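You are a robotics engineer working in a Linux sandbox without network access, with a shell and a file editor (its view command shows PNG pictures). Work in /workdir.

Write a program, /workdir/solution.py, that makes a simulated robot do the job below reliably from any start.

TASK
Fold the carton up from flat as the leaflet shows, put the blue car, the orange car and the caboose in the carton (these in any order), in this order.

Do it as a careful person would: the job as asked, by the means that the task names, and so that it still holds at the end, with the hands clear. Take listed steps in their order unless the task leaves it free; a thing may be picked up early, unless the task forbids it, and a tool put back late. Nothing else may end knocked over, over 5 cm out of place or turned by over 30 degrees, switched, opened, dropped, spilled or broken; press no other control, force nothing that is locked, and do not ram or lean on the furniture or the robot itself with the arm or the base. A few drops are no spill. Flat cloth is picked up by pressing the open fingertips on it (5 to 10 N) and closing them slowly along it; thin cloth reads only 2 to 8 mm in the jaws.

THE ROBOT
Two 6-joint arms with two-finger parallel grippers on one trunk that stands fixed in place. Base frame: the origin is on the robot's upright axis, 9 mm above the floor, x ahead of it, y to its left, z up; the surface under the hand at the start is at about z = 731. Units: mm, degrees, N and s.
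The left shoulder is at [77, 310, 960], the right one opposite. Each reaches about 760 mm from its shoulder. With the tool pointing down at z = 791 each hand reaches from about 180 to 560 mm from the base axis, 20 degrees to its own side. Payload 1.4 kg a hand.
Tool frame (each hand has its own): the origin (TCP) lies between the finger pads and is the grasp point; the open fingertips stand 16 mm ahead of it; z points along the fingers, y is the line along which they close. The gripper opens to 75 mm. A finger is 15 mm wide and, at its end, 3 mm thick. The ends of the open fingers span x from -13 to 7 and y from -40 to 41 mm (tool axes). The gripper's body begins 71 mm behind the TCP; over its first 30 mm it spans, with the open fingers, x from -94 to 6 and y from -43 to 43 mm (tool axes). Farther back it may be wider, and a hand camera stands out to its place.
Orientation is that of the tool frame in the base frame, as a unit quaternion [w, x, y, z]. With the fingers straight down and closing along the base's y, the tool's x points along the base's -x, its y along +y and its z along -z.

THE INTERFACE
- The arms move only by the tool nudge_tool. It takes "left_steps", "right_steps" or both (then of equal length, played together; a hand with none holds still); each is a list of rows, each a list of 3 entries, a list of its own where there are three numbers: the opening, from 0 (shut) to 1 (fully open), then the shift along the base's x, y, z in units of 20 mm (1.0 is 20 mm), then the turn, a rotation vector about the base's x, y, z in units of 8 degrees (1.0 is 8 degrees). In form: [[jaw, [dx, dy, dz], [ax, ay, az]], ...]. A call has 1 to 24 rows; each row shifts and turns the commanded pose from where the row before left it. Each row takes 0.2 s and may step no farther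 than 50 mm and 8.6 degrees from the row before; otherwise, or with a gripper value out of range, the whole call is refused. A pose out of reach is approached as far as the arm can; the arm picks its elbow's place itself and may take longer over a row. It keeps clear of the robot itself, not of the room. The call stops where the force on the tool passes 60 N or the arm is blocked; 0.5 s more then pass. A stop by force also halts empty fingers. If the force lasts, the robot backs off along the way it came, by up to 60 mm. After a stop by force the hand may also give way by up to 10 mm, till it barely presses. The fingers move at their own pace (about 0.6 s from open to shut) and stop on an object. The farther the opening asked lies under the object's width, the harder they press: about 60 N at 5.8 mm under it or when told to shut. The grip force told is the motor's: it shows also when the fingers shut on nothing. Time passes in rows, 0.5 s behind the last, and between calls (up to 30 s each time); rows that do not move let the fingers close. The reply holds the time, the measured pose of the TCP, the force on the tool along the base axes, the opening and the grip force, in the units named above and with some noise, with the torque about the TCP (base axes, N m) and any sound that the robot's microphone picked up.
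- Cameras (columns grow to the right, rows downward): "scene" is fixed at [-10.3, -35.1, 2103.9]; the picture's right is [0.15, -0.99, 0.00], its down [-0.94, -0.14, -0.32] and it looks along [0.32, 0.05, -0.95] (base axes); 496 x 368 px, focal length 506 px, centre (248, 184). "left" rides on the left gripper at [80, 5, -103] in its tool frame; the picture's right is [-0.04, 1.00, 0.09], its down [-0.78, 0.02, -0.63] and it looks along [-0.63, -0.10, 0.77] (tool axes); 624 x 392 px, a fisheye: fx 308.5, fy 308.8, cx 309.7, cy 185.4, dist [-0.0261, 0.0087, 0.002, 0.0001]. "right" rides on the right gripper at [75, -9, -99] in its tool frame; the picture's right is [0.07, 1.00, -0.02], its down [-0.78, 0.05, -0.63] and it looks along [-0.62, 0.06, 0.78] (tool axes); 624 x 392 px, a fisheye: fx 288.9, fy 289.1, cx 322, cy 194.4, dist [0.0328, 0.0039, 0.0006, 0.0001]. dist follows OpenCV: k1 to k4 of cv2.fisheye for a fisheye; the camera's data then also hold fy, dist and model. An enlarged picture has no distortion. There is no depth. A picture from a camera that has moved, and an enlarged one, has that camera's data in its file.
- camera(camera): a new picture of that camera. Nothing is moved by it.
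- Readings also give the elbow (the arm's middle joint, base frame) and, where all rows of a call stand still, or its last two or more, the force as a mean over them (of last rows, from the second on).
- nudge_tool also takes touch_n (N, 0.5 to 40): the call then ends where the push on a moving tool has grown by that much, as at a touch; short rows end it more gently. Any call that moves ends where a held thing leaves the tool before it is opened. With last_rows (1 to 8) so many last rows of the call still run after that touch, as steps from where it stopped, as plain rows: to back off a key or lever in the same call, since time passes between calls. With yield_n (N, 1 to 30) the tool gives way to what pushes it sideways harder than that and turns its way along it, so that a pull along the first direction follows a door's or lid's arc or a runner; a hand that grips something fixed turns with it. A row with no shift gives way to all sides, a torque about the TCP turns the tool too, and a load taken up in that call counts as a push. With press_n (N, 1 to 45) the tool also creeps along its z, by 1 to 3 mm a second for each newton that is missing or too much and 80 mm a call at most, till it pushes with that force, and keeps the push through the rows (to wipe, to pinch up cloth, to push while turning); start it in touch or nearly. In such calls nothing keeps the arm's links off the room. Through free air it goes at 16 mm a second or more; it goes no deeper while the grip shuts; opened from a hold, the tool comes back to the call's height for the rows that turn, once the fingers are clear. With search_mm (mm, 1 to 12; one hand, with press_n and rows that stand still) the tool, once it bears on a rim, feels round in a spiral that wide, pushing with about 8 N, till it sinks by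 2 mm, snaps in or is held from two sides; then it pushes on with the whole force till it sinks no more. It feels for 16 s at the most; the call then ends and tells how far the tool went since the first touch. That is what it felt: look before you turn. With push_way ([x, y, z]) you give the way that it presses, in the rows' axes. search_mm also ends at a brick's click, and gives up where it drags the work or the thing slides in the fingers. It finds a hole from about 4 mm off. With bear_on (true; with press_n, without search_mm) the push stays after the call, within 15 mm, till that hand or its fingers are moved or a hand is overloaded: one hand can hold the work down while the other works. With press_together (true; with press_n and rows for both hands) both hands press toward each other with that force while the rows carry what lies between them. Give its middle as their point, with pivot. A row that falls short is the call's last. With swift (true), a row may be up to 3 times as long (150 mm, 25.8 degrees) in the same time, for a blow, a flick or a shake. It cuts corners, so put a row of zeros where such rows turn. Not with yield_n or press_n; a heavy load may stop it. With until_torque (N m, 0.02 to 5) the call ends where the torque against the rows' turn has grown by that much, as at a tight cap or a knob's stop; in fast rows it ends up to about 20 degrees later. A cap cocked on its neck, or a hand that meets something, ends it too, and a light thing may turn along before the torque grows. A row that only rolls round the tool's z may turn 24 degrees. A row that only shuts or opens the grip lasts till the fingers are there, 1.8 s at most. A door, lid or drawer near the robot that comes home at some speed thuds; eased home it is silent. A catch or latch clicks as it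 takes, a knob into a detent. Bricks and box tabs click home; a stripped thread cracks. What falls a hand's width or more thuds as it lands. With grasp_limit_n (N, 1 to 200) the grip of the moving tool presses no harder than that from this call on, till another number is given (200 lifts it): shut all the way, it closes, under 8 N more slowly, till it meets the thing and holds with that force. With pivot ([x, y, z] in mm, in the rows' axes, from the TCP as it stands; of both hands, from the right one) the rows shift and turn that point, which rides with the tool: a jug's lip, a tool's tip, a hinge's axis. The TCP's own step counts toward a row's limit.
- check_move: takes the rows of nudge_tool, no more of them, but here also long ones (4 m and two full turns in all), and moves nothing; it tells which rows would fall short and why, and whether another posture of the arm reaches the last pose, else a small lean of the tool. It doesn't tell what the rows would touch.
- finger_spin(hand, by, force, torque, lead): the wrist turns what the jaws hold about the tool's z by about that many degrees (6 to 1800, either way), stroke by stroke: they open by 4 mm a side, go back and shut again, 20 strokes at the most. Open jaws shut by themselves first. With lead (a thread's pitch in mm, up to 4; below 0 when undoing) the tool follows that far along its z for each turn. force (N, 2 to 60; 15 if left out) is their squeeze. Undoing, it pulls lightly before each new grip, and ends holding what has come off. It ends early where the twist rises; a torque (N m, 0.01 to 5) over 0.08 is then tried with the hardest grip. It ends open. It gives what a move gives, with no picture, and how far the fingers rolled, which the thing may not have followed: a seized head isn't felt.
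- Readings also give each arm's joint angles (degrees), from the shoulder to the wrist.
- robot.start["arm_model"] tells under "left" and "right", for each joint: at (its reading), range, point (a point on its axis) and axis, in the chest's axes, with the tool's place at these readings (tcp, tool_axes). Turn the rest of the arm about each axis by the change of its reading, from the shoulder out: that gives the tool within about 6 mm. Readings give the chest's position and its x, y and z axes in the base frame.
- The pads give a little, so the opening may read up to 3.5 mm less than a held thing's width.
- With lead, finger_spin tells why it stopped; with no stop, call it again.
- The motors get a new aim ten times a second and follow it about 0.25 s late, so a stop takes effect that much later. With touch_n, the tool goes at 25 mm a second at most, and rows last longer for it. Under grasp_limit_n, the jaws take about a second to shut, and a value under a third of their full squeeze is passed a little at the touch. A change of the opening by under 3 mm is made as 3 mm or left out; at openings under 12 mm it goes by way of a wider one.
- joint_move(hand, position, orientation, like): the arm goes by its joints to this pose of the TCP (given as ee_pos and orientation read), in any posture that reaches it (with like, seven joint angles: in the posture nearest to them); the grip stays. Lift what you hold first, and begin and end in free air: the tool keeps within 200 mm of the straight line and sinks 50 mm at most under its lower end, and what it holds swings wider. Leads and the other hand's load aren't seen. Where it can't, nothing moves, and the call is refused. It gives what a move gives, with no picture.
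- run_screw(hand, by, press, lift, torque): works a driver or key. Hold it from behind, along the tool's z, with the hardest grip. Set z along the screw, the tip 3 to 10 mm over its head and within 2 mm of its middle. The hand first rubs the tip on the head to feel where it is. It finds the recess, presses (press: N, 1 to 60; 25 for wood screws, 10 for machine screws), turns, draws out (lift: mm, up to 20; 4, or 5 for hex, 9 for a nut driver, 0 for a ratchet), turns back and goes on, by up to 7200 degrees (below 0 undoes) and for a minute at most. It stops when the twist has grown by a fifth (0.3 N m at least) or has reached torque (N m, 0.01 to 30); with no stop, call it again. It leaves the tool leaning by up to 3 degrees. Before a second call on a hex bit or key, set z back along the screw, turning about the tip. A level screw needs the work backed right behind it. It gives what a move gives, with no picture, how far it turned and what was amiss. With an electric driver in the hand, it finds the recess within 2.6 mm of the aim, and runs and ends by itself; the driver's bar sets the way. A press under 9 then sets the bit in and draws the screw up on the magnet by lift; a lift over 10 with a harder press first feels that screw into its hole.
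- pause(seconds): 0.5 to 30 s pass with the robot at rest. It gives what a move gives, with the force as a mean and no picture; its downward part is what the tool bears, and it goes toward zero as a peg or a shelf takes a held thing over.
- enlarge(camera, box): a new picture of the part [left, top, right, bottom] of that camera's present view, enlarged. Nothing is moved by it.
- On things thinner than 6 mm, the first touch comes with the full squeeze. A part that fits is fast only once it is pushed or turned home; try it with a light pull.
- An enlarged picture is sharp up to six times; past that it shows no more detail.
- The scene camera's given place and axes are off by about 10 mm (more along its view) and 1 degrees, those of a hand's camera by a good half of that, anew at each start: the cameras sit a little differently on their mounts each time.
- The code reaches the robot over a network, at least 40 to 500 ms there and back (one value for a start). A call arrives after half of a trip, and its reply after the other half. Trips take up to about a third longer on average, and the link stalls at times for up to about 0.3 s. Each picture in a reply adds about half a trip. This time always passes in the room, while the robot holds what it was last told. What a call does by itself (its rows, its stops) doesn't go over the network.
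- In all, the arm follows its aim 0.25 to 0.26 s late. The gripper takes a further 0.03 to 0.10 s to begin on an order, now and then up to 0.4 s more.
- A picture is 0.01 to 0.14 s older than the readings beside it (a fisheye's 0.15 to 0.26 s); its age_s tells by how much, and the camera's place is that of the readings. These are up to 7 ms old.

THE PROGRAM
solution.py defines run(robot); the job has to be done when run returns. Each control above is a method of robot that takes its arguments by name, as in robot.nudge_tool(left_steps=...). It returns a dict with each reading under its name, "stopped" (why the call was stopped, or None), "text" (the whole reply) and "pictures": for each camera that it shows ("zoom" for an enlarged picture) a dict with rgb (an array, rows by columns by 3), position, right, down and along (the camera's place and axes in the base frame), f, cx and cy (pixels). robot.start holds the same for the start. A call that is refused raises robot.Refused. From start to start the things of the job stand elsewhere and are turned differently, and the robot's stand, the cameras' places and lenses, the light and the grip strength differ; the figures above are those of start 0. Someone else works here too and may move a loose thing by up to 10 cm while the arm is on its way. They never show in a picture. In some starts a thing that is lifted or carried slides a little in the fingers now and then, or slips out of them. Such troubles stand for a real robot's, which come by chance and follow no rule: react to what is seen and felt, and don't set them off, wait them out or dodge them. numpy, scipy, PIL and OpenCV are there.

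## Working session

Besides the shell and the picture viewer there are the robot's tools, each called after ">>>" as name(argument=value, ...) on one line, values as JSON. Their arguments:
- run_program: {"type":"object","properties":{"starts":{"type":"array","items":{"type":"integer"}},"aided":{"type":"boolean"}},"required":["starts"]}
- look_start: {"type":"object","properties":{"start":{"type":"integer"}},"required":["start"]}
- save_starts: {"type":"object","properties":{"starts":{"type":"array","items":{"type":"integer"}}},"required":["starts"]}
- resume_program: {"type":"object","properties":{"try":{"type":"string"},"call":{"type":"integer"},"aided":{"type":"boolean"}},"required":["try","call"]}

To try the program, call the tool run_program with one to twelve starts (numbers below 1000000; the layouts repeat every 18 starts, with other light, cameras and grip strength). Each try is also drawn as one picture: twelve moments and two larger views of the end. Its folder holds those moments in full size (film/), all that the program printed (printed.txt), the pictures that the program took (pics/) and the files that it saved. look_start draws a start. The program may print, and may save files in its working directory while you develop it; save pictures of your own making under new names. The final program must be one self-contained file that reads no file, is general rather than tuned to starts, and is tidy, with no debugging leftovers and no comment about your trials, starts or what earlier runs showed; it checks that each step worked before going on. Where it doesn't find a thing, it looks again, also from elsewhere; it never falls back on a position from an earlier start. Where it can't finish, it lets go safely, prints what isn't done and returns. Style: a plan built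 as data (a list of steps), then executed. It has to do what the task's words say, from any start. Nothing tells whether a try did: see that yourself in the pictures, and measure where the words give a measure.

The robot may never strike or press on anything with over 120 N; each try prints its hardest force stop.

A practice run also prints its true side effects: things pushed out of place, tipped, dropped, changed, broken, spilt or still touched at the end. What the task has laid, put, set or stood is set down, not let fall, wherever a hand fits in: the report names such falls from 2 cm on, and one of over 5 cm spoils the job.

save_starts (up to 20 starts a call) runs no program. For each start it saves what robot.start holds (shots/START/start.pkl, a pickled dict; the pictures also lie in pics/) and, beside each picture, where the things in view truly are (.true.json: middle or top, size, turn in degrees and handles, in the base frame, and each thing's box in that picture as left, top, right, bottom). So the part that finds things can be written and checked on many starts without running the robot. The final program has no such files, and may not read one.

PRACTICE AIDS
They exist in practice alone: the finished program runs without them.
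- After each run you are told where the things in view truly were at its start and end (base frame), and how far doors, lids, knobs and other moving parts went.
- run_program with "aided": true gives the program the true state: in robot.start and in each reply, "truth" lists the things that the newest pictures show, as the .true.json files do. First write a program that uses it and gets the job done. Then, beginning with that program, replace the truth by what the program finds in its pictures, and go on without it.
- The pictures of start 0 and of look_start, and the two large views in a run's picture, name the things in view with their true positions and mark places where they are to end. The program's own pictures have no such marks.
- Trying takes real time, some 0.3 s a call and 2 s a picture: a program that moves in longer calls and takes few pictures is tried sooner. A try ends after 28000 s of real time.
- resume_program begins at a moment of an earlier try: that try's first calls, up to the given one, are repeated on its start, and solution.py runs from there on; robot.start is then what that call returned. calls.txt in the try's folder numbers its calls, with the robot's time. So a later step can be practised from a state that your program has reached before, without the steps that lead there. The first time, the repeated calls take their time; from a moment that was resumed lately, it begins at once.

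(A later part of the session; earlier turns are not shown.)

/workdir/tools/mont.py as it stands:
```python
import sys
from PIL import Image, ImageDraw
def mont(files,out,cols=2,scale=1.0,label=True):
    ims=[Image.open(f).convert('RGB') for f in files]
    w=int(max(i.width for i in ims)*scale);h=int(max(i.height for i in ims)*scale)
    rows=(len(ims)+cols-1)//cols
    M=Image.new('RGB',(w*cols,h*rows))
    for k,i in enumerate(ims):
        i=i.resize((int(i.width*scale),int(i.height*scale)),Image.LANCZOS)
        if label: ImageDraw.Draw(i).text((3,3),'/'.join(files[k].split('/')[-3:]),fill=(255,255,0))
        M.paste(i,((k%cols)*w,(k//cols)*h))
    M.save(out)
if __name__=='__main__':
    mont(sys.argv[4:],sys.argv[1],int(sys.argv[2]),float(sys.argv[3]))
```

View /workdir/tmp/a.png

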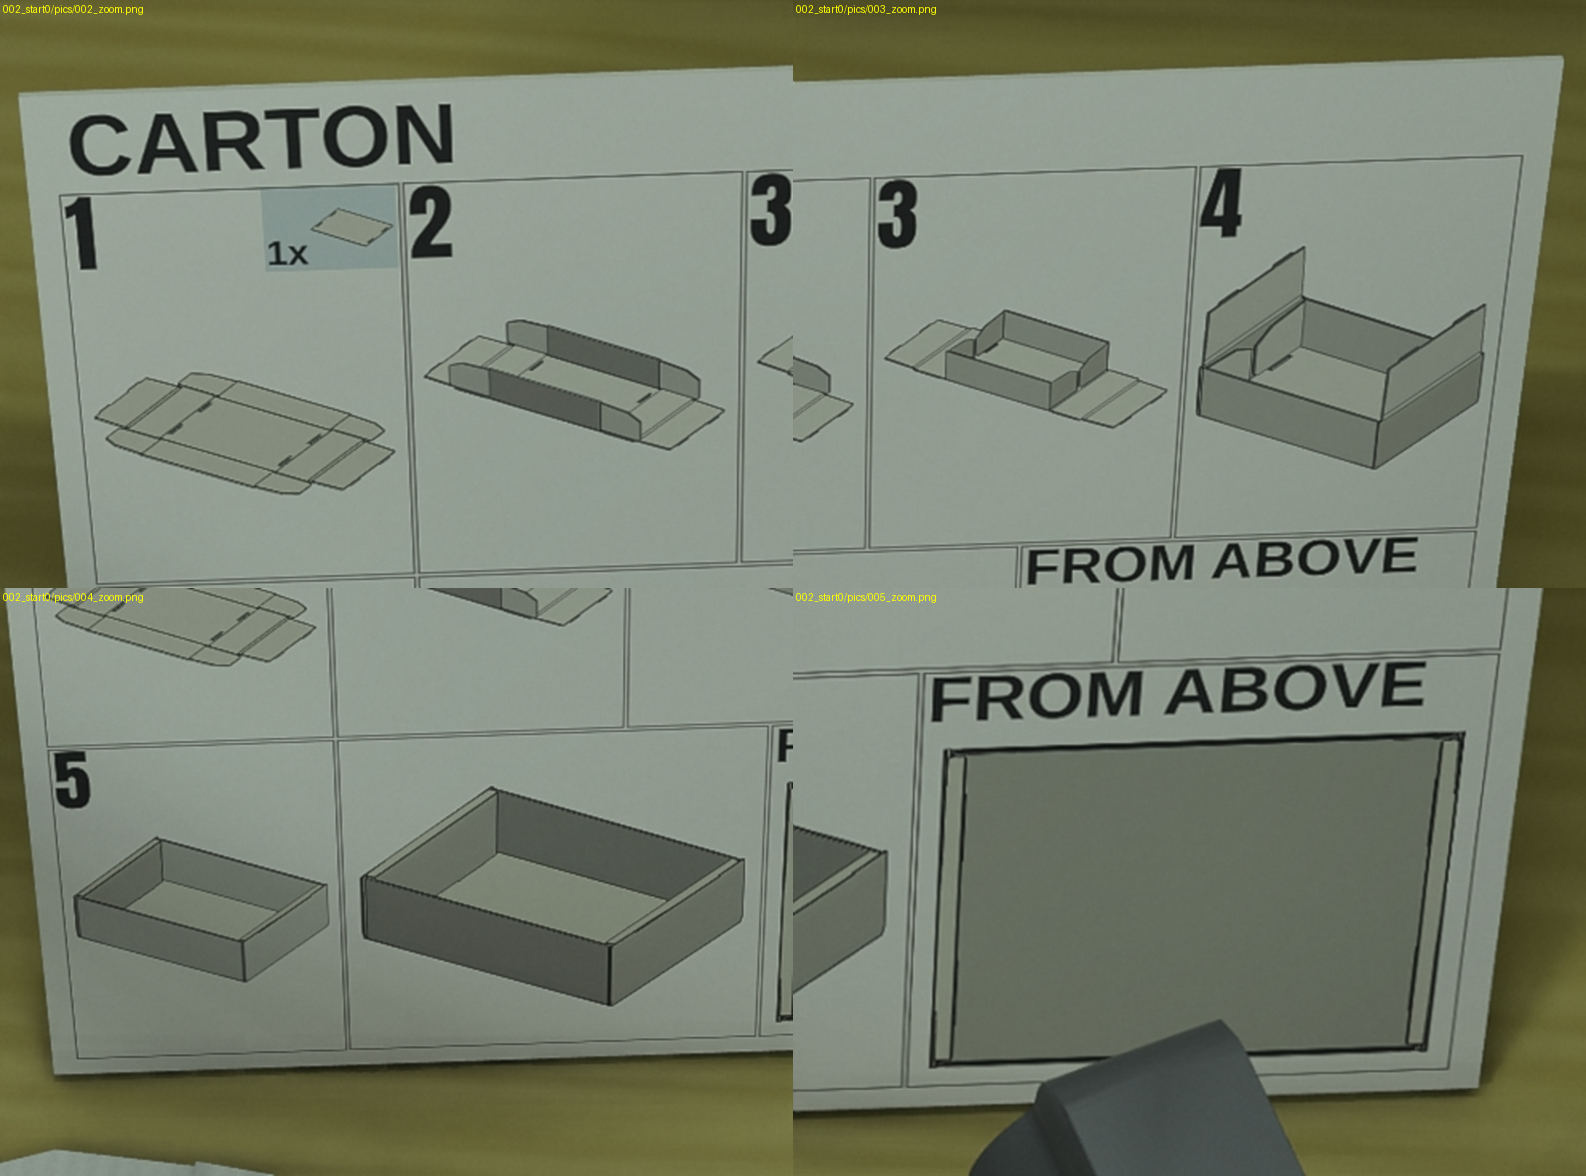

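View /workdir/tmp/b.png

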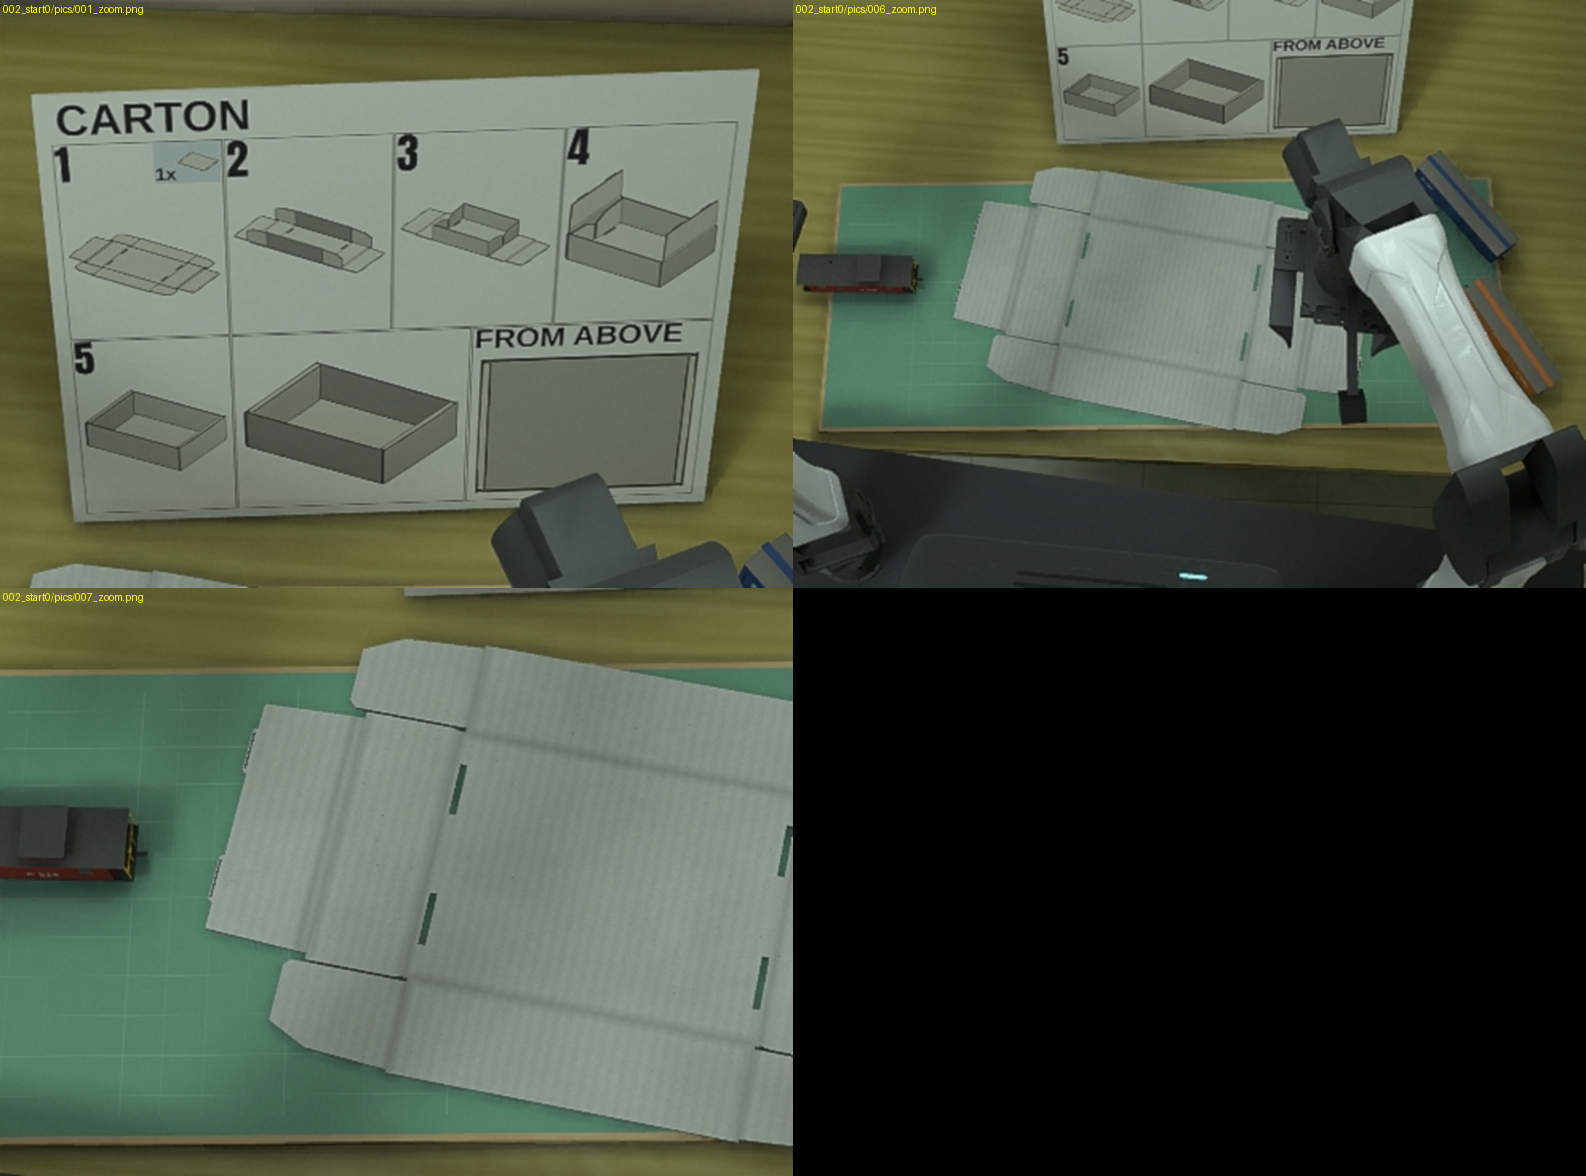

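View /workdir/tmp/c.png

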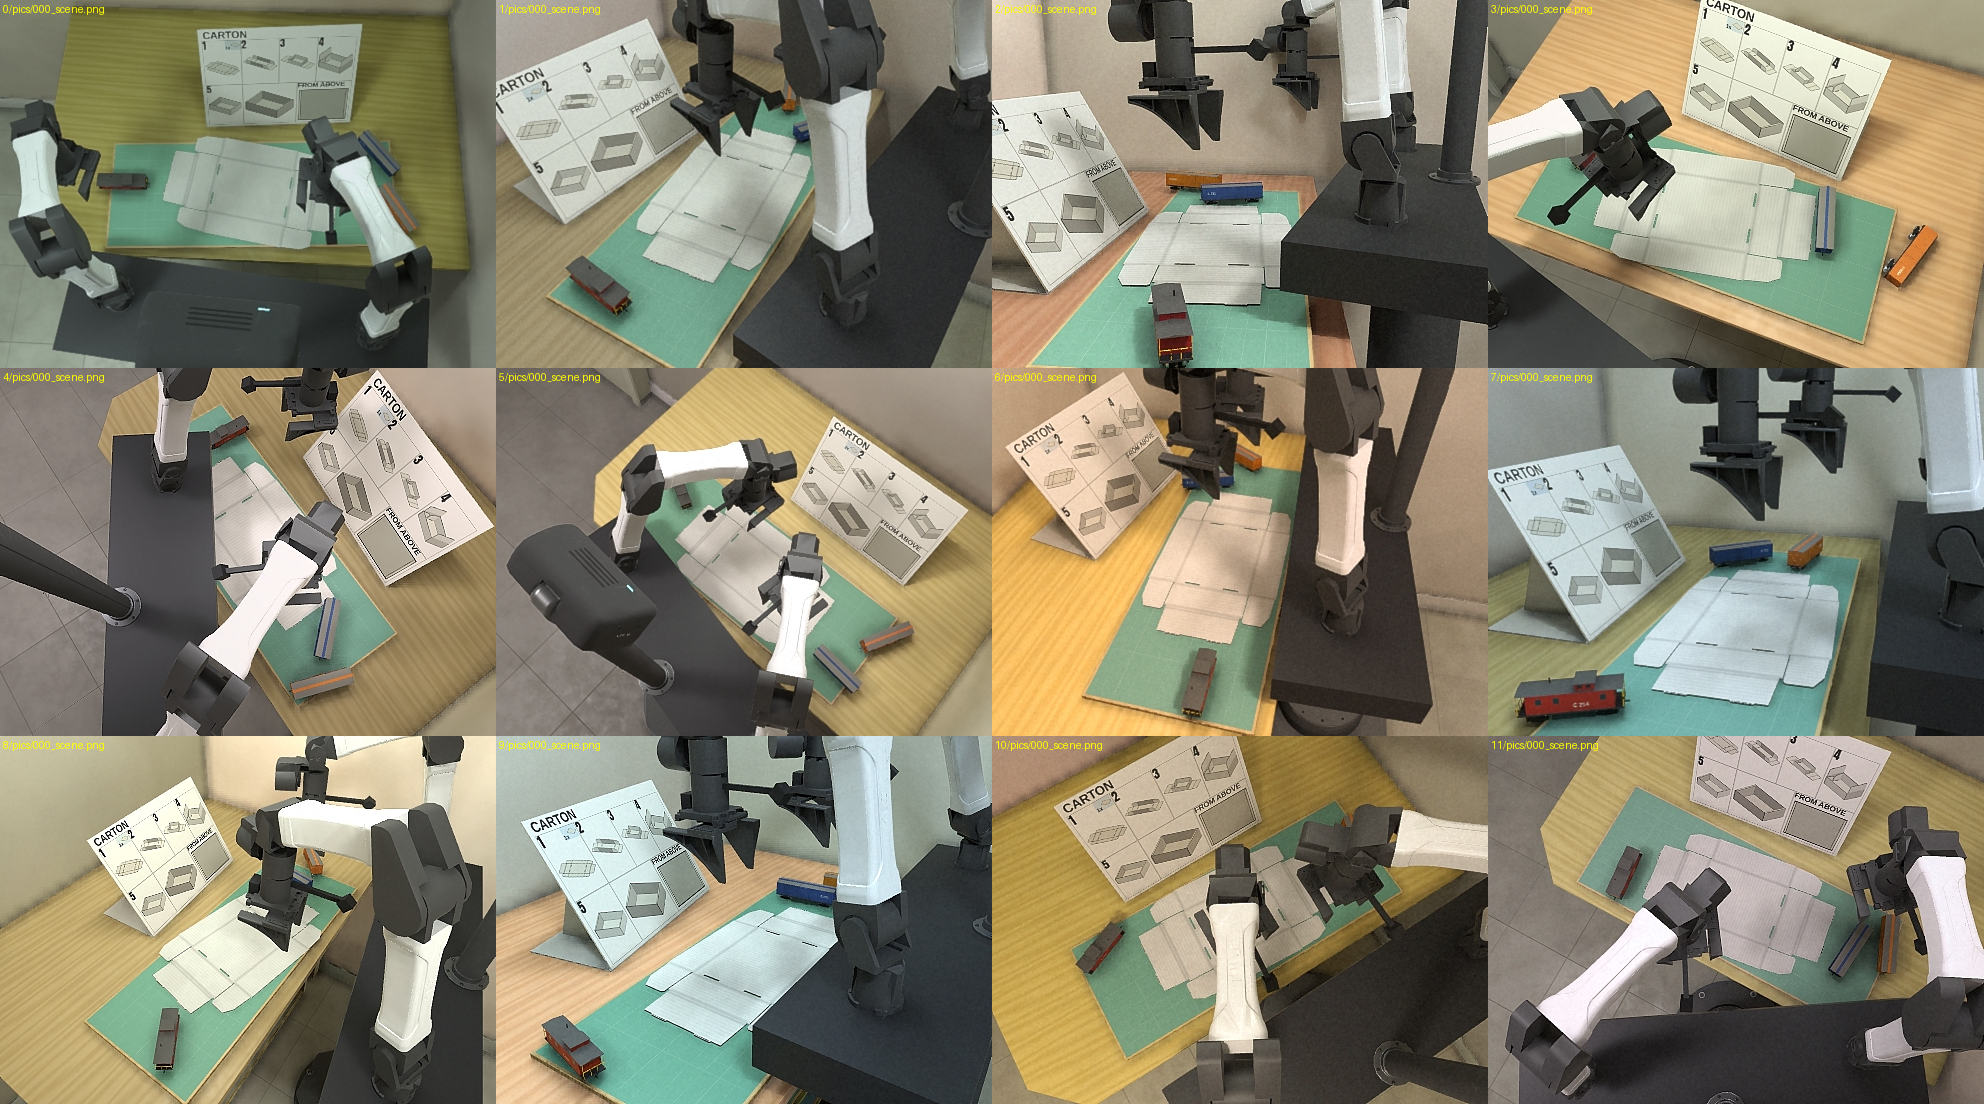

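View /workdir/runs/002_start0/film.png

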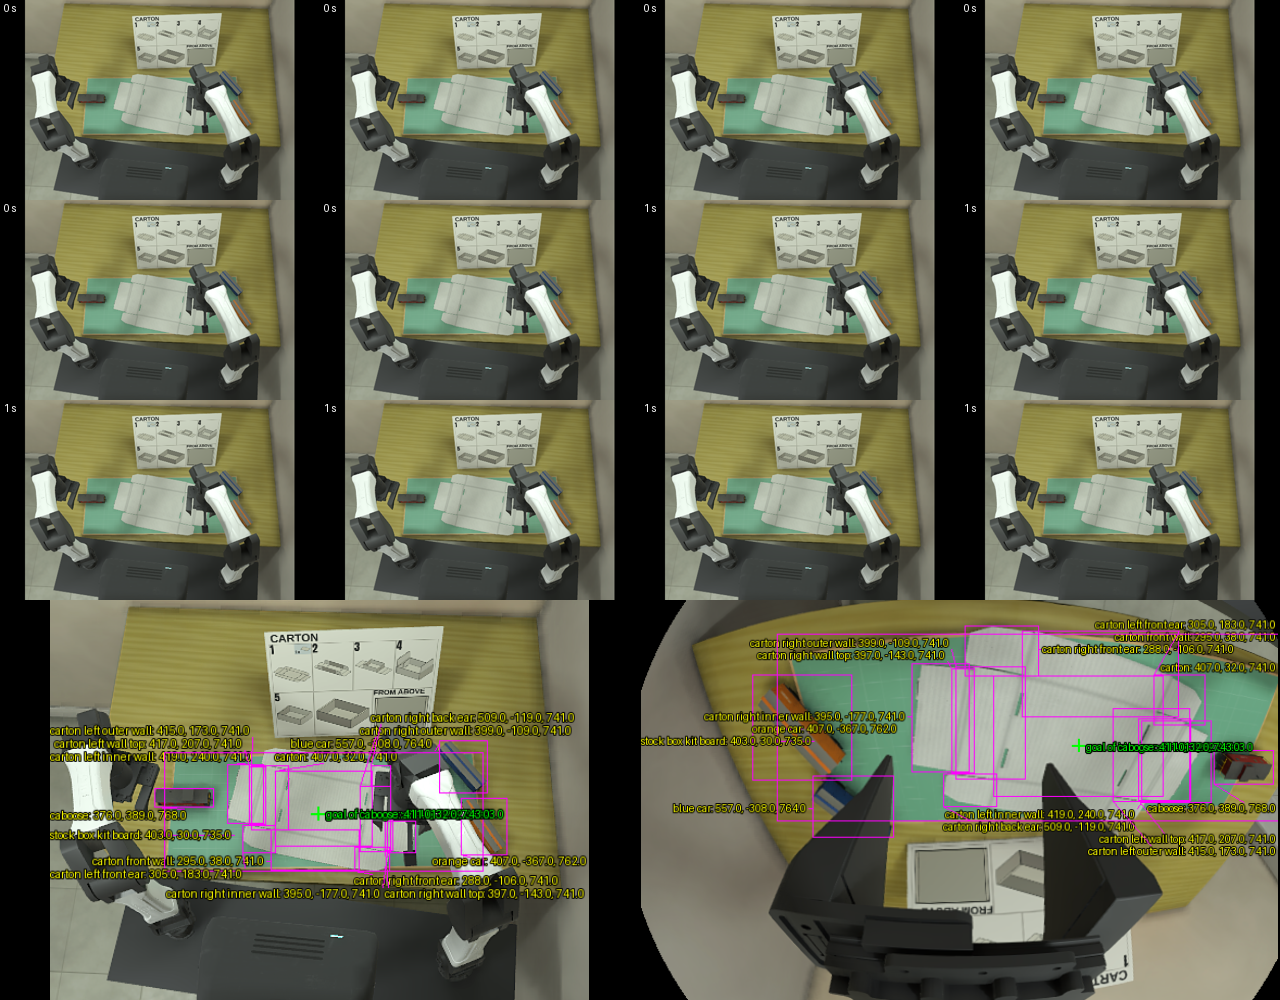

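```bash
cd /workdir && cat > tools/lay.py <<'EOF'
import json,pickle,numpy as np
for s in range(18):
    T={}
    for c in ['scene','left','right']:
        for t in json.load(open(f'shots/{s}/pics/000_{c}.true.json'))['things']: T[t['name']]=t
    st=pickle.load(open(f'shots/{s}/start.pkl','rb'))
    print('---',s, 'L',st['left_ee_pos'],'R',st['right_ee_pos'],'cam',st['pictures']['scene']['position'],st['pictures']['scene']['f'])
    for n,t in T.items():
        if 'size' in t and n!='carton inside': print('  ',n,t.get('centre'),t['size'],t['yaw'],t.get('tilt'),t.get('foot_top_z'))
    print('   now',[ (n[7:],t['now']) for n,t in T.items() if 'now' in t and abs(t['now'])>0.5])
EOF
python3 tools/lay.py; python3 tools/mont.py tmp/c.png 3 1 shots/{12,13,14,15,16,17}/pics/000_scene.png
```

```text
--- 0 L [269.6, 443.2, 971.5] R [300.9, -144.3, 1009.7] cam [ -10.3  -35.1 2103.9] 505.5
   carton [407.0, 32.0, 741.0] [221.0, 163.0, 3.0] -93.0 0 [740.0, 743.0]
   blue car [557.0, -308.0, 764.0] [152.0, 36.0, 44.0] -135.0 0 [742.0, 786.0]
   orange car [407.0, -367.0, 762.0] [152.0, 36.0, 46.0] 41.0 5 [732.0, 792.0]
   caboose [376.0, 389.0, 768.0] [147.0, 39.0, 51.0] -83.0 0 [743.0, 794.0]
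   stock box kit board [403.0, 30.0, 735.0] [800.0, 310.0, 9.0] -82.0 0 [731.0, 740.0]
   now []
--- 1 L [350.6, 185.4, 968.3] R [321.9, -93.2, 968.8] cam [ -42.1  688.1 1439.5] 446.4
   carton [413.0, 116.0, 757.0] [221.0, 163.0, 3.0] -77.0 0 [756.0, 759.0]
   blue car [362.0, -189.0, 780.0] [152.0, 36.0, 44.0] -115.0 0 [758.0, 802.0]
   orange car [508.0, -278.0, 778.0] [152.0, 36.0, 46.0] 120.0 5 [748.0, 808.0]
   caboose [432.0, 466.0, 783.0] [141.0, 37.0, 49.0] 179.0 0 [759.0, 807.0]
   stock box kit board [409.0, 113.0, 751.0] [800.0, 310.0, 9.0] -82.0 0 [747.0, 756.0]
   now []
--- 2 L [321.2, 292.8, 957.5] R [302.6, -381.8, 956.9] cam [  19.6  982.  1061.1] 502.4
   carton [350.0, 186.0, 746.0] [221.0, 163.0, 3.0] -71.0 0 [745.0, 748.0]
   blue car [420.0, -76.0, 769.0] [152.0, 36.0, 44.0] -148.0 0 [748.0, 791.0]
   orange car [550.0, -147.0, 770.0] [152.0, 36.0, 46.0] -179.0 0 [748.0, 793.0]
   caboose [273.0, 508.0, 772.0] [142.0, 38.0, 49.0] 123.0 0 [748.0, 797.0]
   stock box kit board [347.0, 184.0, 740.0] [800.0, 310.0, 9.0] -75.0 0 [736.0, 745.0]
   stock box leaflet [632.0, 258.0, 869.0] [420.0, 193.0, 265.0] -80.0 0 [736.0, 1001.0]
   now []
--- 3 L [341.5, 199.6, 955.4] R [279.9, -428.4, 952.9] cam [ 172.7 -192.3 1778.1] 505.5
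   carton [477.0, 129.0, 744.0] [221.0, 163.0, 3.0] -65.0 0 [743.0, 746.0]
   blue car [599.0, -104.0, 767.0] [152.0, 36.0, 44.0] -152.0 0 [745.0, 789.0]
   orange car [639.0, -289.0, 751.0] [152.0, 36.0, 46.0] -6.0 89 [733.0, 769.0]
   caboose [452.0, 429.0, 768.0] [131.0, 35.0, 45.0] 173.0 0 [745.0, 791.0]
   stock box kit board [472.0, 127.0, 738.0] [800.0, 310.0, 9.0] -75.0 0 [734.0, 743.0]
   now []
--- 4 L [344.2, 384.3, 956.6] R [272.0, 24.6, 957.8] cam [ 212.1 -138.  1721.3] 395.1
   carton [268.0, 178.0, 746.0] [221.0, 163.0, 3.0] -59.0 0 [744.0, 747.0]
   blue car [423.0, -67.0, 769.0] [152.0, 36.0, 44.0] -108.0 0 [747.0, 790.0]
   orange car [394.0, -191.0, 770.0] [152.0, 36.0, 46.0] -169.0 0 [747.0, 793.0]
   caboose [209.0, 483.0, 770.0] [134.0, 36.0, 47.0] -151.0 0 [747.0, 793.0]
   stock box kit board [266.0, 177.0, 740.0] [800.0, 310.0, 9.0] -59.0 0 [735.0, 744.0]
   now []
--- 5 L [354.9, 172.2, 959.7] R [259.1, -84.7, 1002.8] cam [  51.1 -276.  2120.9] 505.5
   carton [340.0, 102.0, 748.0] [221.0, 163.0, 3.0] -78.0 0 [747.0, 750.0]
   blue car [335.0, -260.0, 771.0] [152.0, 36.0, 44.0] -85.0 0 [749.0, 793.0]
   orange car [496.0, -282.0, 769.0] [152.0, 36.0, 46.0] 163.0 5 [739.0, 799.0]
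   caboose [325.0, 433.0, 772.0] [131.0, 35.0, 45.0] -107.0 0 [749.0, 795.0]
   stock box kit board [342.0, 100.0, 742.0] [800.0, 310.0, 9.0] -79.0 0 [738.0, 747.0]
   now []
--- 6 L [295.1, 155.3, 1024.7] R [263.4, -75.5, 1005.4] cam [ 147.8  806.3 1475.8] 438.4
   carton [317.0, 74.0, 758.0] [221.0, 163.0, 3.0] -93.0 0 [756.0, 759.0]
   blue car [414.0, -189.0, 781.0] [152.0, 36.0, 44.0] -164.0 0 [759.0, 803.0]
   orange car [340.0, -328.0, 778.0] [152.0, 36.0, 46.0] 137.0 5 [748.0, 808.0]
   caboose [287.0, 415.0, 781.0] [128.0, 34.0, 44.0] -91.0 0 [759.0, 803.0]
   stock box kit board [317.0, 74.0, 752.0] [800.0, 310.0, 9.0] -93.0 0 [747.0, 756.0]
   now []
--- 7 L [330.6, 219.2, 968.1] R [271.2, -42.7, 999.5] cam [ 135.9  928.9 1122.5] 505.5
   carton [374.0, 164.0, 757.0] [221.0, 163.0, 3.0] -85.0 0 [756.0, 759.0]
   blue car [480.0, -115.0, 780.0] [152.0, 36.0, 44.0] 42.0 0 [758.0, 802.0]
   orange car [344.0, -164.0, 781.0] [152.0, 36.0, 46.0] 82.0 0 [758.0, 804.0]
   caboose [494.0, 480.0, 781.0] [132.0, 35.0, 46.0] -152.0 0 [758.0, 804.0]
   stock box kit board [372.0, 167.0, 751.0] [800.0, 310.0, 9.0] -89.0 0 [747.0, 756.0]
   now []
--- 8 L [308.5, 127.0, 952.7] R [332.5, -214.0, 952.4] cam [ 182.5  630.9 1484.5] 375.7
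   carton [468.0, 16.0, 741.0] [221.0, 163.0, 3.0] -111.0 0 [740.0, 743.0]
   blue car [434.0, -283.0, 764.0] [152.0, 36.0, 44.0] -21.0 0 [743.0, 786.0]
   orange car [401.0, -400.0, 762.0] [152.0, 36.0, 46.0] -61.0 5 [732.0, 792.0]
   caboose [490.0, 347.0, 766.0] [137.0, 36.0, 47.0] -65.0 0 [743.0, 790.0]
   stock box kit board [464.0, 19.0, 735.0] [800.0, 310.0, 9.0] -102.0 0 [731.0, 740.0]
   now []
--- 9 L [326.9, 224.0, 962.4] R [271.1, -28.4, 963.2] cam [ -94.8  839.  1235.8] 492.6
   carton [319.0, 146.0, 752.0] [221.0, 163.0, 3.0] -91.0 0 [750.0, 753.0]
   blue car [378.0, -144.0, 775.0] [152.0, 36.0, 44.0] 6.0 0 [753.0, 797.0]
   orange car [302.0, -242.0, 776.0] [152.0, 36.0, 46.0] 10.0 0 [753.0, 799.0]
   caboose [399.0, 519.0, 774.0] [126.0, 33.0, 44.0] 168.0 0 [753.0, 796.0]
   stock box kit board [319.0, 142.0, 746.0] [800.0, 310.0, 9.0] -89.0 0 [741.0, 750.0]
   now []
--- 10 L [306.8, 136.4, 957.7] R [267.3, -60.5, 978.8] cam [ 190.2  221.9 1759.5] 412.1
   carton [409.0, 99.0, 746.0] [221.0, 163.0, 3.0] -94.0 0 [745.0, 748.0]
   blue car [412.0, -186.0, 769.0] [152.0, 36.0, 44.0] 160.0 0 [747.0, 791.0]
   orange car [411.0, -261.0, 770.0] [152.0, 36.0, 46.0] -20.0 0 [747.0, 793.0]
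   caboose [518.0, 419.0, 772.0] [143.0, 38.0, 50.0] 112.0 0 [748.0, 797.0]
   stock box kit board [405.0, 97.0, 740.0] [800.0, 310.0, 9.0] -91.0 0 [736.0, 745.0]
   now []
--- 11 L [272.1, 36.0, 953.4] R [337.5, -344.8, 953.3] cam [ 222.2  -17.1 1779.4] 404.9
   carton [429.0, -65.0, 742.0] [221.0, 163.0, 3.0] -115.0 0 [741.0, 744.0]
   blue car [286.0, -329.0, 765.0] [152.0, 36.0, 44.0] 141.0 0 [743.0, 787.0]
   orange car [293.0, -425.0, 766.0] [152.0, 36.0, 46.0] -13.0 0 [743.0, 789.0]
   caboose [520.0, 222.0, 768.0] [144.0, 38.0, 50.0] -26.0 0 [743.0, 793.0]
   stock box kit board [433.0, -65.0, 736.0] [800.0, 310.0, 9.0] -122.0 0 [732.0, 741.0]
   now []
--- 12 L [311.4, 126.4, 955.6] R [358.4, -165.3, 956.0] cam [-284.2  789.9 1579.8] 505.5
   carton [446.0, 56.0, 745.0] [221.0, 163.0, 3.0] -69.0 0 [743.0, 746.0]
   blue car [500.0, -239.0, 768.0] [152.0, 36.0, 44.0] -26.0 0 [746.0, 789.0]
   orange car [494.0, -351.0, 765.0] [152.0, 36.0, 46.0] 140.0 5 [735.0, 795.0]
   caboose [427.0, 392.0, 770.0] [141.0, 37.0, 49.0] 67.0 0 [746.0, 795.0]
   stock box kit board [441.0, 53.0, 739.0] [800.0, 310.0, 9.0] -82.0 0 [734.0, 743.0]
   now []
--- 13 L [334.8, 210.6, 963.9] R [310.4, -123.2, 963.9] cam [ 105.9 -203.7 2015. ] 505.5
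   carton [459.0, 112.0, 752.0] [221.0, 163.0, 3.0] -98.0 0 [751.0, 754.0]
   blue car [526.0, -154.0, 775.0] [152.0, 36.0, 44.0] 5.0 0 [754.0, 797.0]
   orange car [497.0, -239.0, 776.0] [152.0, 36.0, 46.0] 0.0 0 [754.0, 799.0]
   caboose [529.0, 404.0, 778.0] [142.0, 38.0, 49.0] -22.0 0 [754.0, 803.0]
   stock box kit board [460.0, 118.0, 746.0] [800.0, 310.0, 9.0] -81.0 0 [742.0, 751.0]
   now []
--- 14 L [311.2, 121.4, 959.6] R [252.7, -467.0, 1010.6] cam [ 280.6  145.  1821.3] 404.2
   carton [480.0, 43.0, 748.0] [221.0, 163.0, 3.0] -100.0 0 [747.0, 750.0]
   blue car [553.0, -226.0, 771.0] [152.0, 36.0, 44.0] 177.0 0 [749.0, 793.0]
   orange car [507.0, -318.0, 772.0] [152.0, 36.0, 46.0] 153.0 0 [749.0, 795.0]
   caboose [387.0, 307.0, 774.0] [141.0, 37.0, 49.0] -97.0 0 [749.0, 798.0]
   stock box kit board [481.0, 47.0, 742.0] [800.0, 310.0, 9.0] -84.0 0 [738.0, 747.0]
   now []
--- 15 L [273.9, 19.1, 956.6] R [346.5, -240.4, 1009.7] cam [ 189.1 -308.8 1710.9] 470.8
   carton [479.0, -78.0, 745.0] [221.0, 163.0, 3.0] -93.0 0 [744.0, 747.0]
   blue car [449.0, -374.0, 768.0] [152.0, 36.0, 44.0] -20.0 0 [746.0, 790.0]
   orange car [482.0, -456.0, 769.0] [152.0, 36.0, 46.0] 177.0 0 [746.0, 792.0]
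   caboose [616.0, 163.0, 771.0] [144.0, 38.0, 50.0] 96.0 0 [746.0, 796.0]
   stock box kit board [482.0, -79.0, 739.0] [800.0, 310.0, 9.0] -99.0 0 [735.0, 744.0]
   now []
--- 16 L [321.5, 89.3, 966.8] R [346.9, -188.6, 967.1] cam [ 159.6  732.  1368.3] 505.5
   carton [350.0, 21.0, 755.0] [221.0, 163.0, 3.0] -81.0 0 [754.0, 757.0]
   blue car [484.0, -213.0, 778.0] [152.0, 36.0, 44.0] 61.0 0 [757.0, 800.0]
   orange car [420.0, -358.0, 776.0] [152.0, 36.0, 46.0] 109.0 5 [746.0, 806.0]
   caboose [325.0, 318.0, 779.0] [132.0, 35.0, 46.0] 157.0 0 [757.0, 802.0]
   stock box kit board [348.0, 19.0, 749.0] [800.0, 310.0, 9.0] -76.0 0 [745.0, 754.0]
   now []
--- 17 L [285.6, 172.7, 1020.5] R [271.2, -24.7, 961.8] cam [ 201.9  -92.7 1727.9] 468.0
   carton [388.0, 150.0, 750.0] [221.0, 163.0, 3.0] -76.0 0 [749.0, 752.0]
   blue car [442.0, -144.0, 773.0] [152.0, 36.0, 44.0] 2.0 0 [751.0, 795.0]
   orange car [443.0, -202.0, 774.0] [152.0, 36.0, 46.0] -2.0 0 [751.0, 797.0]
   caboose [331.0, 422.0, 774.0] [131.0, 35.0, 45.0] 52.0 0 [751.0, 797.0]
   stock box kit board [387.0, 149.0, 744.0] [800.0, 310.0, 9.0] -84.0 0 [740.0, 749.0]
   now []
```

View /workdir/tmp/c.png

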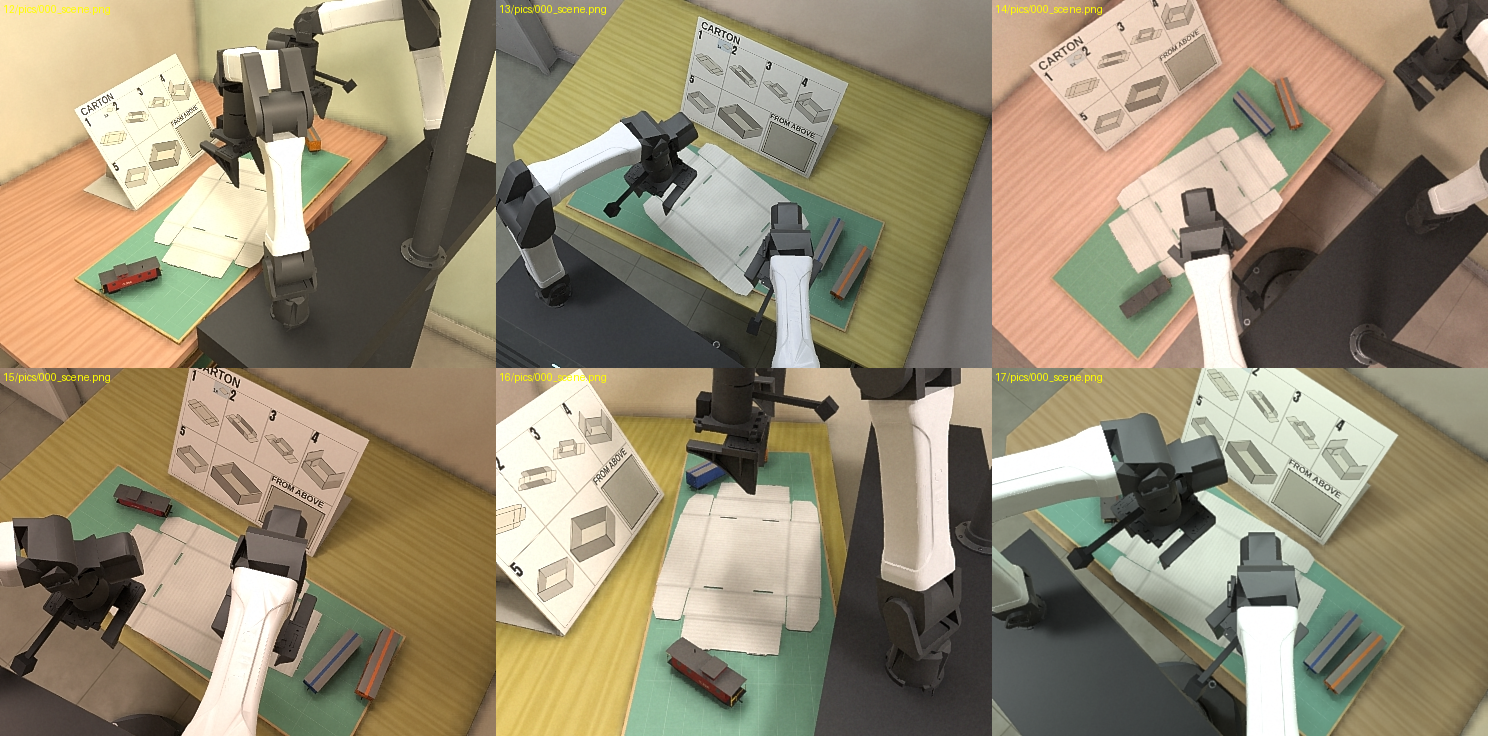

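```bash
cd /workdir
cat > solution.py <<'EOF'
import numpy as np, time
def proj(p,X):
    d=np.array(X)-p['position']; z=d@p['along']
    return p['cx']+p['f']*(d@p['right'])/z, p['cy']+p['f']*(d@p['down'])/z
def run(robot):
    sc=robot.start['pictures']['scene']
    def show(r,tag): print(tag,r['time_s'],r['left_ee_pos'],r['left_orientation'],r['left_wrist_force'],r['left_gripper_width'],r['stopped'],list(r['pictures']), len(r.get('truth',[])))
    def zoom(r,h=45):
        u,v=proj(sc,np.array(r['left_ee_pos'])+[0,0,30])
        robot.enlarge(camera='scene',box=[u-h*1.35,v-h,u+h*1.35,v+h])
    show(robot.start,'start')
    t=time.time()
    r=robot.nudge_tool(left_steps=[[1,[0,0,0],[0,0,0]]]); show(r,'zero'); print(r['text'],time.time()-t)
    r=robot.nudge_tool(left_steps=[[1,[0,0,0],[0,0,0]]]); show(r,'zero')
    r=robot.nudge_tool(left_steps=[[1,[0,1,-1],[0,0,0]]]*5); show(r,'y+100 z-100')
    r=robot.nudge_tool(left_steps=[[1,[0,0,0],[0,0,0]]]); show(r,'zero')
    r=robot.nudge_tool(left_steps=[[1,[0,0,0],[0,0,0]]]); show(r,'zero')
    for i in range(4):
        r=robot.nudge_tool(left_steps=[[1,[0.1,0,0],[0,0,0]]]); show(r,'x+2')
    for i in range(4):
        r=robot.nudge_tool(left_steps=[[1,[0,0,0.1],[0,0,0]]]); show(r,'z+2')
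    for i in range(4):
        r=robot.nudge_tool(left_steps=[[1,[0,0,-0.1],[0,0,0]]]); show(r,'z-2')
    r=robot.nudge_tool(left_steps=[[1,[0,0,0],[0,0,1]]]*2); show(r,'rot16')
    zoom(r,60)
    r=robot.nudge_tool(left_steps=[[0,[0,0,0],[0,0,0]]]*2); show(r,'shut')
    zoom(r,60)
    show(robot.camera(camera='left'),'cam') if 0 else None
    print(robot.camera(camera='left').keys())
    robot.enlarge(camera='left',box=[260,130,380,210])
    r=robot.nudge_tool(left_steps=[[0,[0,0,0],[0,0,-1]]]*11); show(r,'rot-88')
    zoom(r,60)
    r=robot.nudge_tool(left_steps=[[1,[0,0,0],[0,0,0]]]*2); show(r,'open')
    zoom(r,60)
    robot.camera(camera='scene')
    print(robot.check_move(left_steps=[[1,[30,0,0],[0,0,0]]]))
EOF
```

```text
(no output)
```

>>> run_program(starts=[7], aided=true)

```text
start 7: the program ran to its end; ended at 24 s after 29 calls; force stops 0; side effects: none; picture: runs/003_start7/film.png
truly, at the start (base frame, mm): carton middle [374.0, 164.0, 757.0], turned -85.0 degrees; blue car middle [480.0, -115.0, 780.0], turned 42.0 degrees; carton inside top [378.0, 165.0, 759.0], turned -85.0 degrees; orange car middle [344.0, -164.0, 781.0], turned 82.0 degrees; caboose middle [494.0, 480.0, 781.0], turned -152.0 degrees; stock box kit board middle [372.0, 167.0, 751.0], turned -89.0 degrees; carton left outer wall middle [362.0, 305.0, 757.0], turned to 0.0 degrees (shut 90.0, open 0.0); carton front wall middle [262.0, 155.0, 757.0], turned to -0.0 degrees (shut 90.0, open 0.0); carton left front ear middle [252.0, 299.0, 757.0], turned to 0.0 degrees (shut 90.0, open 0.0); carton left wall top middle [360.0, 339.0, 757.0], turned to -0.0 degrees (shut 90.0, open 0.0); carton right front ear middle [275.0, 11.0, 757.0], turned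 to 0.0 degrees (shut 90.0, open 0.0); carton left inner wall middle [357.0, 372.0, 757.0], turned to -0.0 degrees (shut 90.0, open 0.0); carton back wall middle [486.0, 173.0, 757.0], turned to -0.0 degrees (shut 90.0, open 0.0); carton right inner wall middle [391.0, -44.0, 757.0], turned to -0.0 degrees (shut 90.0, open 0.0); carton right wall top middle [388.0, -11.0, 757.0], turned to -0.0 degrees (shut 90.0, open 0.0); carton left back ear middle [473.0, 317.0, 757.0], turned to 0.0 degrees (shut 90.0, open 0.0)
truly, at the end (base frame, mm): carton middle [374.0, 164.0, 757.0], turned -85.0 degrees; blue car middle [480.0, -115.0, 780.0], turned 42.0 degrees; carton inside top [378.0, 165.0, 759.0], turned -85.0 degrees; orange car middle [344.0, -164.0, 781.0], turned 82.0 degrees; caboose middle [494.0, 480.0, 781.0], turned -152.0 degrees; carton left wall top middle [360.0, 339.0, 757.0], turned to -0.0 degrees (shut 90.0, open 0.0); carton left outer wall middle [362.0, 305.0, 757.0], turned to 0.0 degrees (shut 90.0, open 0.0); carton left inner wall middle [357.0, 372.0, 757.0], turned to -0.0 degrees (shut 90.0, open 0.0); carton left front ear middle [252.0, 299.0, 757.0], turned to 0.0 degrees (shut 90.0, open 0.0); carton left back ear middle [473.0, 317.0, 757.0], turned to 0.0 degrees (shut 90.0, open 0.0); stock box kit board middle [372.0, 167.0, 751.0], turned -89.0 degrees; carton front wall middle [262.0, 155.0, 757.0], turned to -0.0 degrees (shut 90.0, open 0.0); carton back wall middle [486.0, 173.0, 757.0], turned to -0.0 degrees (shut 90.0, open 0.0); carton right front ear middle [275.0, 11.0, 757.0], turned to 0.0 degrees (shut 90.0, open 0.0); orange car fourth wheelset middle [352.0, -107.0, 761.0], turned to -0.0 degrees (shut 0.0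, open 360.0); carton right inner wall middle [391.0, -44.0, 757.0], turned to -0.0 degrees (shut 90.0, open 0.0)
truly, parts that move: carton left outer wall turns from 90 (shut) to 0 (open) degrees: 0 at the start, 0 to 0 on the way, 0 at the end; carton front wall turns from 90 (shut) to 0 (open) degrees: -0 at the start, -0 to -0 on the way, -0 at the end; carton left front ear turns from 90 (shut) to 0 (open) degrees: 0 at the start, 0 to 0 on the way, 0 at the end; carton left wall top turns from 90 (shut) to 0 (open) degrees: -0 at the start, -0 to -0 on the way, -0 at the end; carton right front ear turns from 90 (shut) to 0 (open) degrees: 0 at the start, 0 to 0 on the way, 0 at the end; carton left inner wall turns from 90 (shut) to 0 (open) degrees: -0 at the start, -0 to -0 on the way, -0 at the end; carton back wall turns from 90 (shut) to 0 (open) degrees: -0 at the start, -0 to -0 on the way, -0 at the end; carton right inner wall turns from 90 (shut) to 0 (open) degrees: -0 at the start, -0 to -0 on the way, -0 at the end
'size': [177.0, 136.0], 'yaw': -85.0}, {'name': 'orange car', 'centre': [344.0, -164.0, 781.0], 'size': [152.0, 36.0, 46.0], 'yaw': 82.0, 'tilt': 0, 'foot_top_z': [758.0, 804.0]}, {'name': 'caboose', 'centre': [494.0, 480.0, 781.0], 'size': [132.0, 35.0, 46.0], 'yaw': -152.0, 'tilt': 0, 'foot_top_z': [758.0, 804.0]}, {'name': 'carton left wall top', 'centre': [360.0, 339.0, 757.0], 'moves': 'turns', 'axis': [1.0, 0.08, 0.0], 'pivot': [360.0, 335.0, 757.0], 'now': -0.0, 'shut_open': [90.0, 0.0]}, {'name': 'carton left outer wall', 'centre': [362.0, 305.0, 757.0], 'moves': 'turns', 'axis': [1.0, 0.08, 0.0], 'pivot': [365.0, 275.0, 757.0], 'now': 0.0, 'shut_open': [90.0, 0.0]}, {'name': 'carton left inner wall', 'centre': [357.0, 372.0, 757.0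], 'handles': [[355.0, 394.0, 757.0]], 'moves': 'turns', 'axis': [1.0, 0.08, 0.0], 'pivot': [359.0, 342.0, 757.0], 'now': -0.0, 'shut_open': [90.0, 0.0]}, {'name': 'carton left front ear', 'centre': [252.0, 299.0, 757.0], 'handles': [[253.0, 332.0, 757.0]], 'moves': 'turns', 'axis': [1.0, 0.08, 0.0], 'pivot': [253.0, 262.0, 757.0], 'now': 0.0, 'shut_open': [90.0, 0.0]}, {'name': 'carton left back ear', 'centre': [473.0, 317.0, 757.0], 'handles': [[466.0, 349.0, 757.0]], 'moves': 'turns', 'axis': [1.0, 0.08, 0.0], 'pivot': [478.0, 280.0, 757.0], 'now': 0.0, 'shut_open': [90.0, 0.0]}, {'name': 'stock box kit board', 'centre': [372.0, 167.0, 751.0], 'size': [800.0, 310.0, 9.0], 'yaw': -89.0, 'tilt': 0, 'foot_top_z': [747.0, 756.0]}, {'name': 'carton front wall', 'centre': [262.0, 155.0, 757.0], 'moves': 'turns', 'axis': [-0.08, 1.0, 0.0], 'pivot': [293.0, 158.0, 757.0], 'now': -0.0, 'shut_open': [90.0, 0.0]}, {'name': 'carton back wall', 'centre': [486.0, 173.0, 757.0], 'moves': 'turns', 'axis': [0.08, -1.0, 0.0], 'pivot': [455.0, 171.0, 757.0], 'now': -0.0, 'shut_open': [90.0, 0.0]}, {'name': 'carton right front ear', 'centre': [275.0, 11.0, 757.0], 'handles': [[282.0, -21.0, 757.0]], 'moves': 'turns', 'axis': [-1.0, -0.08, 0.0], 'pivot': [270.0, 48.0, 757.0], 'now': 0.0, 'shut_open': [90.0, 0.0]}, {'name': 'orange car fourth wheelset', 'centre': [352.0, -107.0, 761.0], 'moves': 'turns', 'axis': [0.99, -0.14, 0.0], 'pivot': [352.0, -107.0, 761.0], 'now': -0.0, 'shut_open': [0.0, 360.0]}, {'name': 'carton right inner wall', 'centre': [391.0, -44.0, 757.0], 'handles': [[393.0, -66.0, 757.0]], 'moves': 'turns', 'axis': [-1.0, -0.08, 0.0], 'pivot': [389.0, -14.0, 757.0], 'now': -0.0, 'shut_open': [90.0, 0.0]}], 'pictures': {}}
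```

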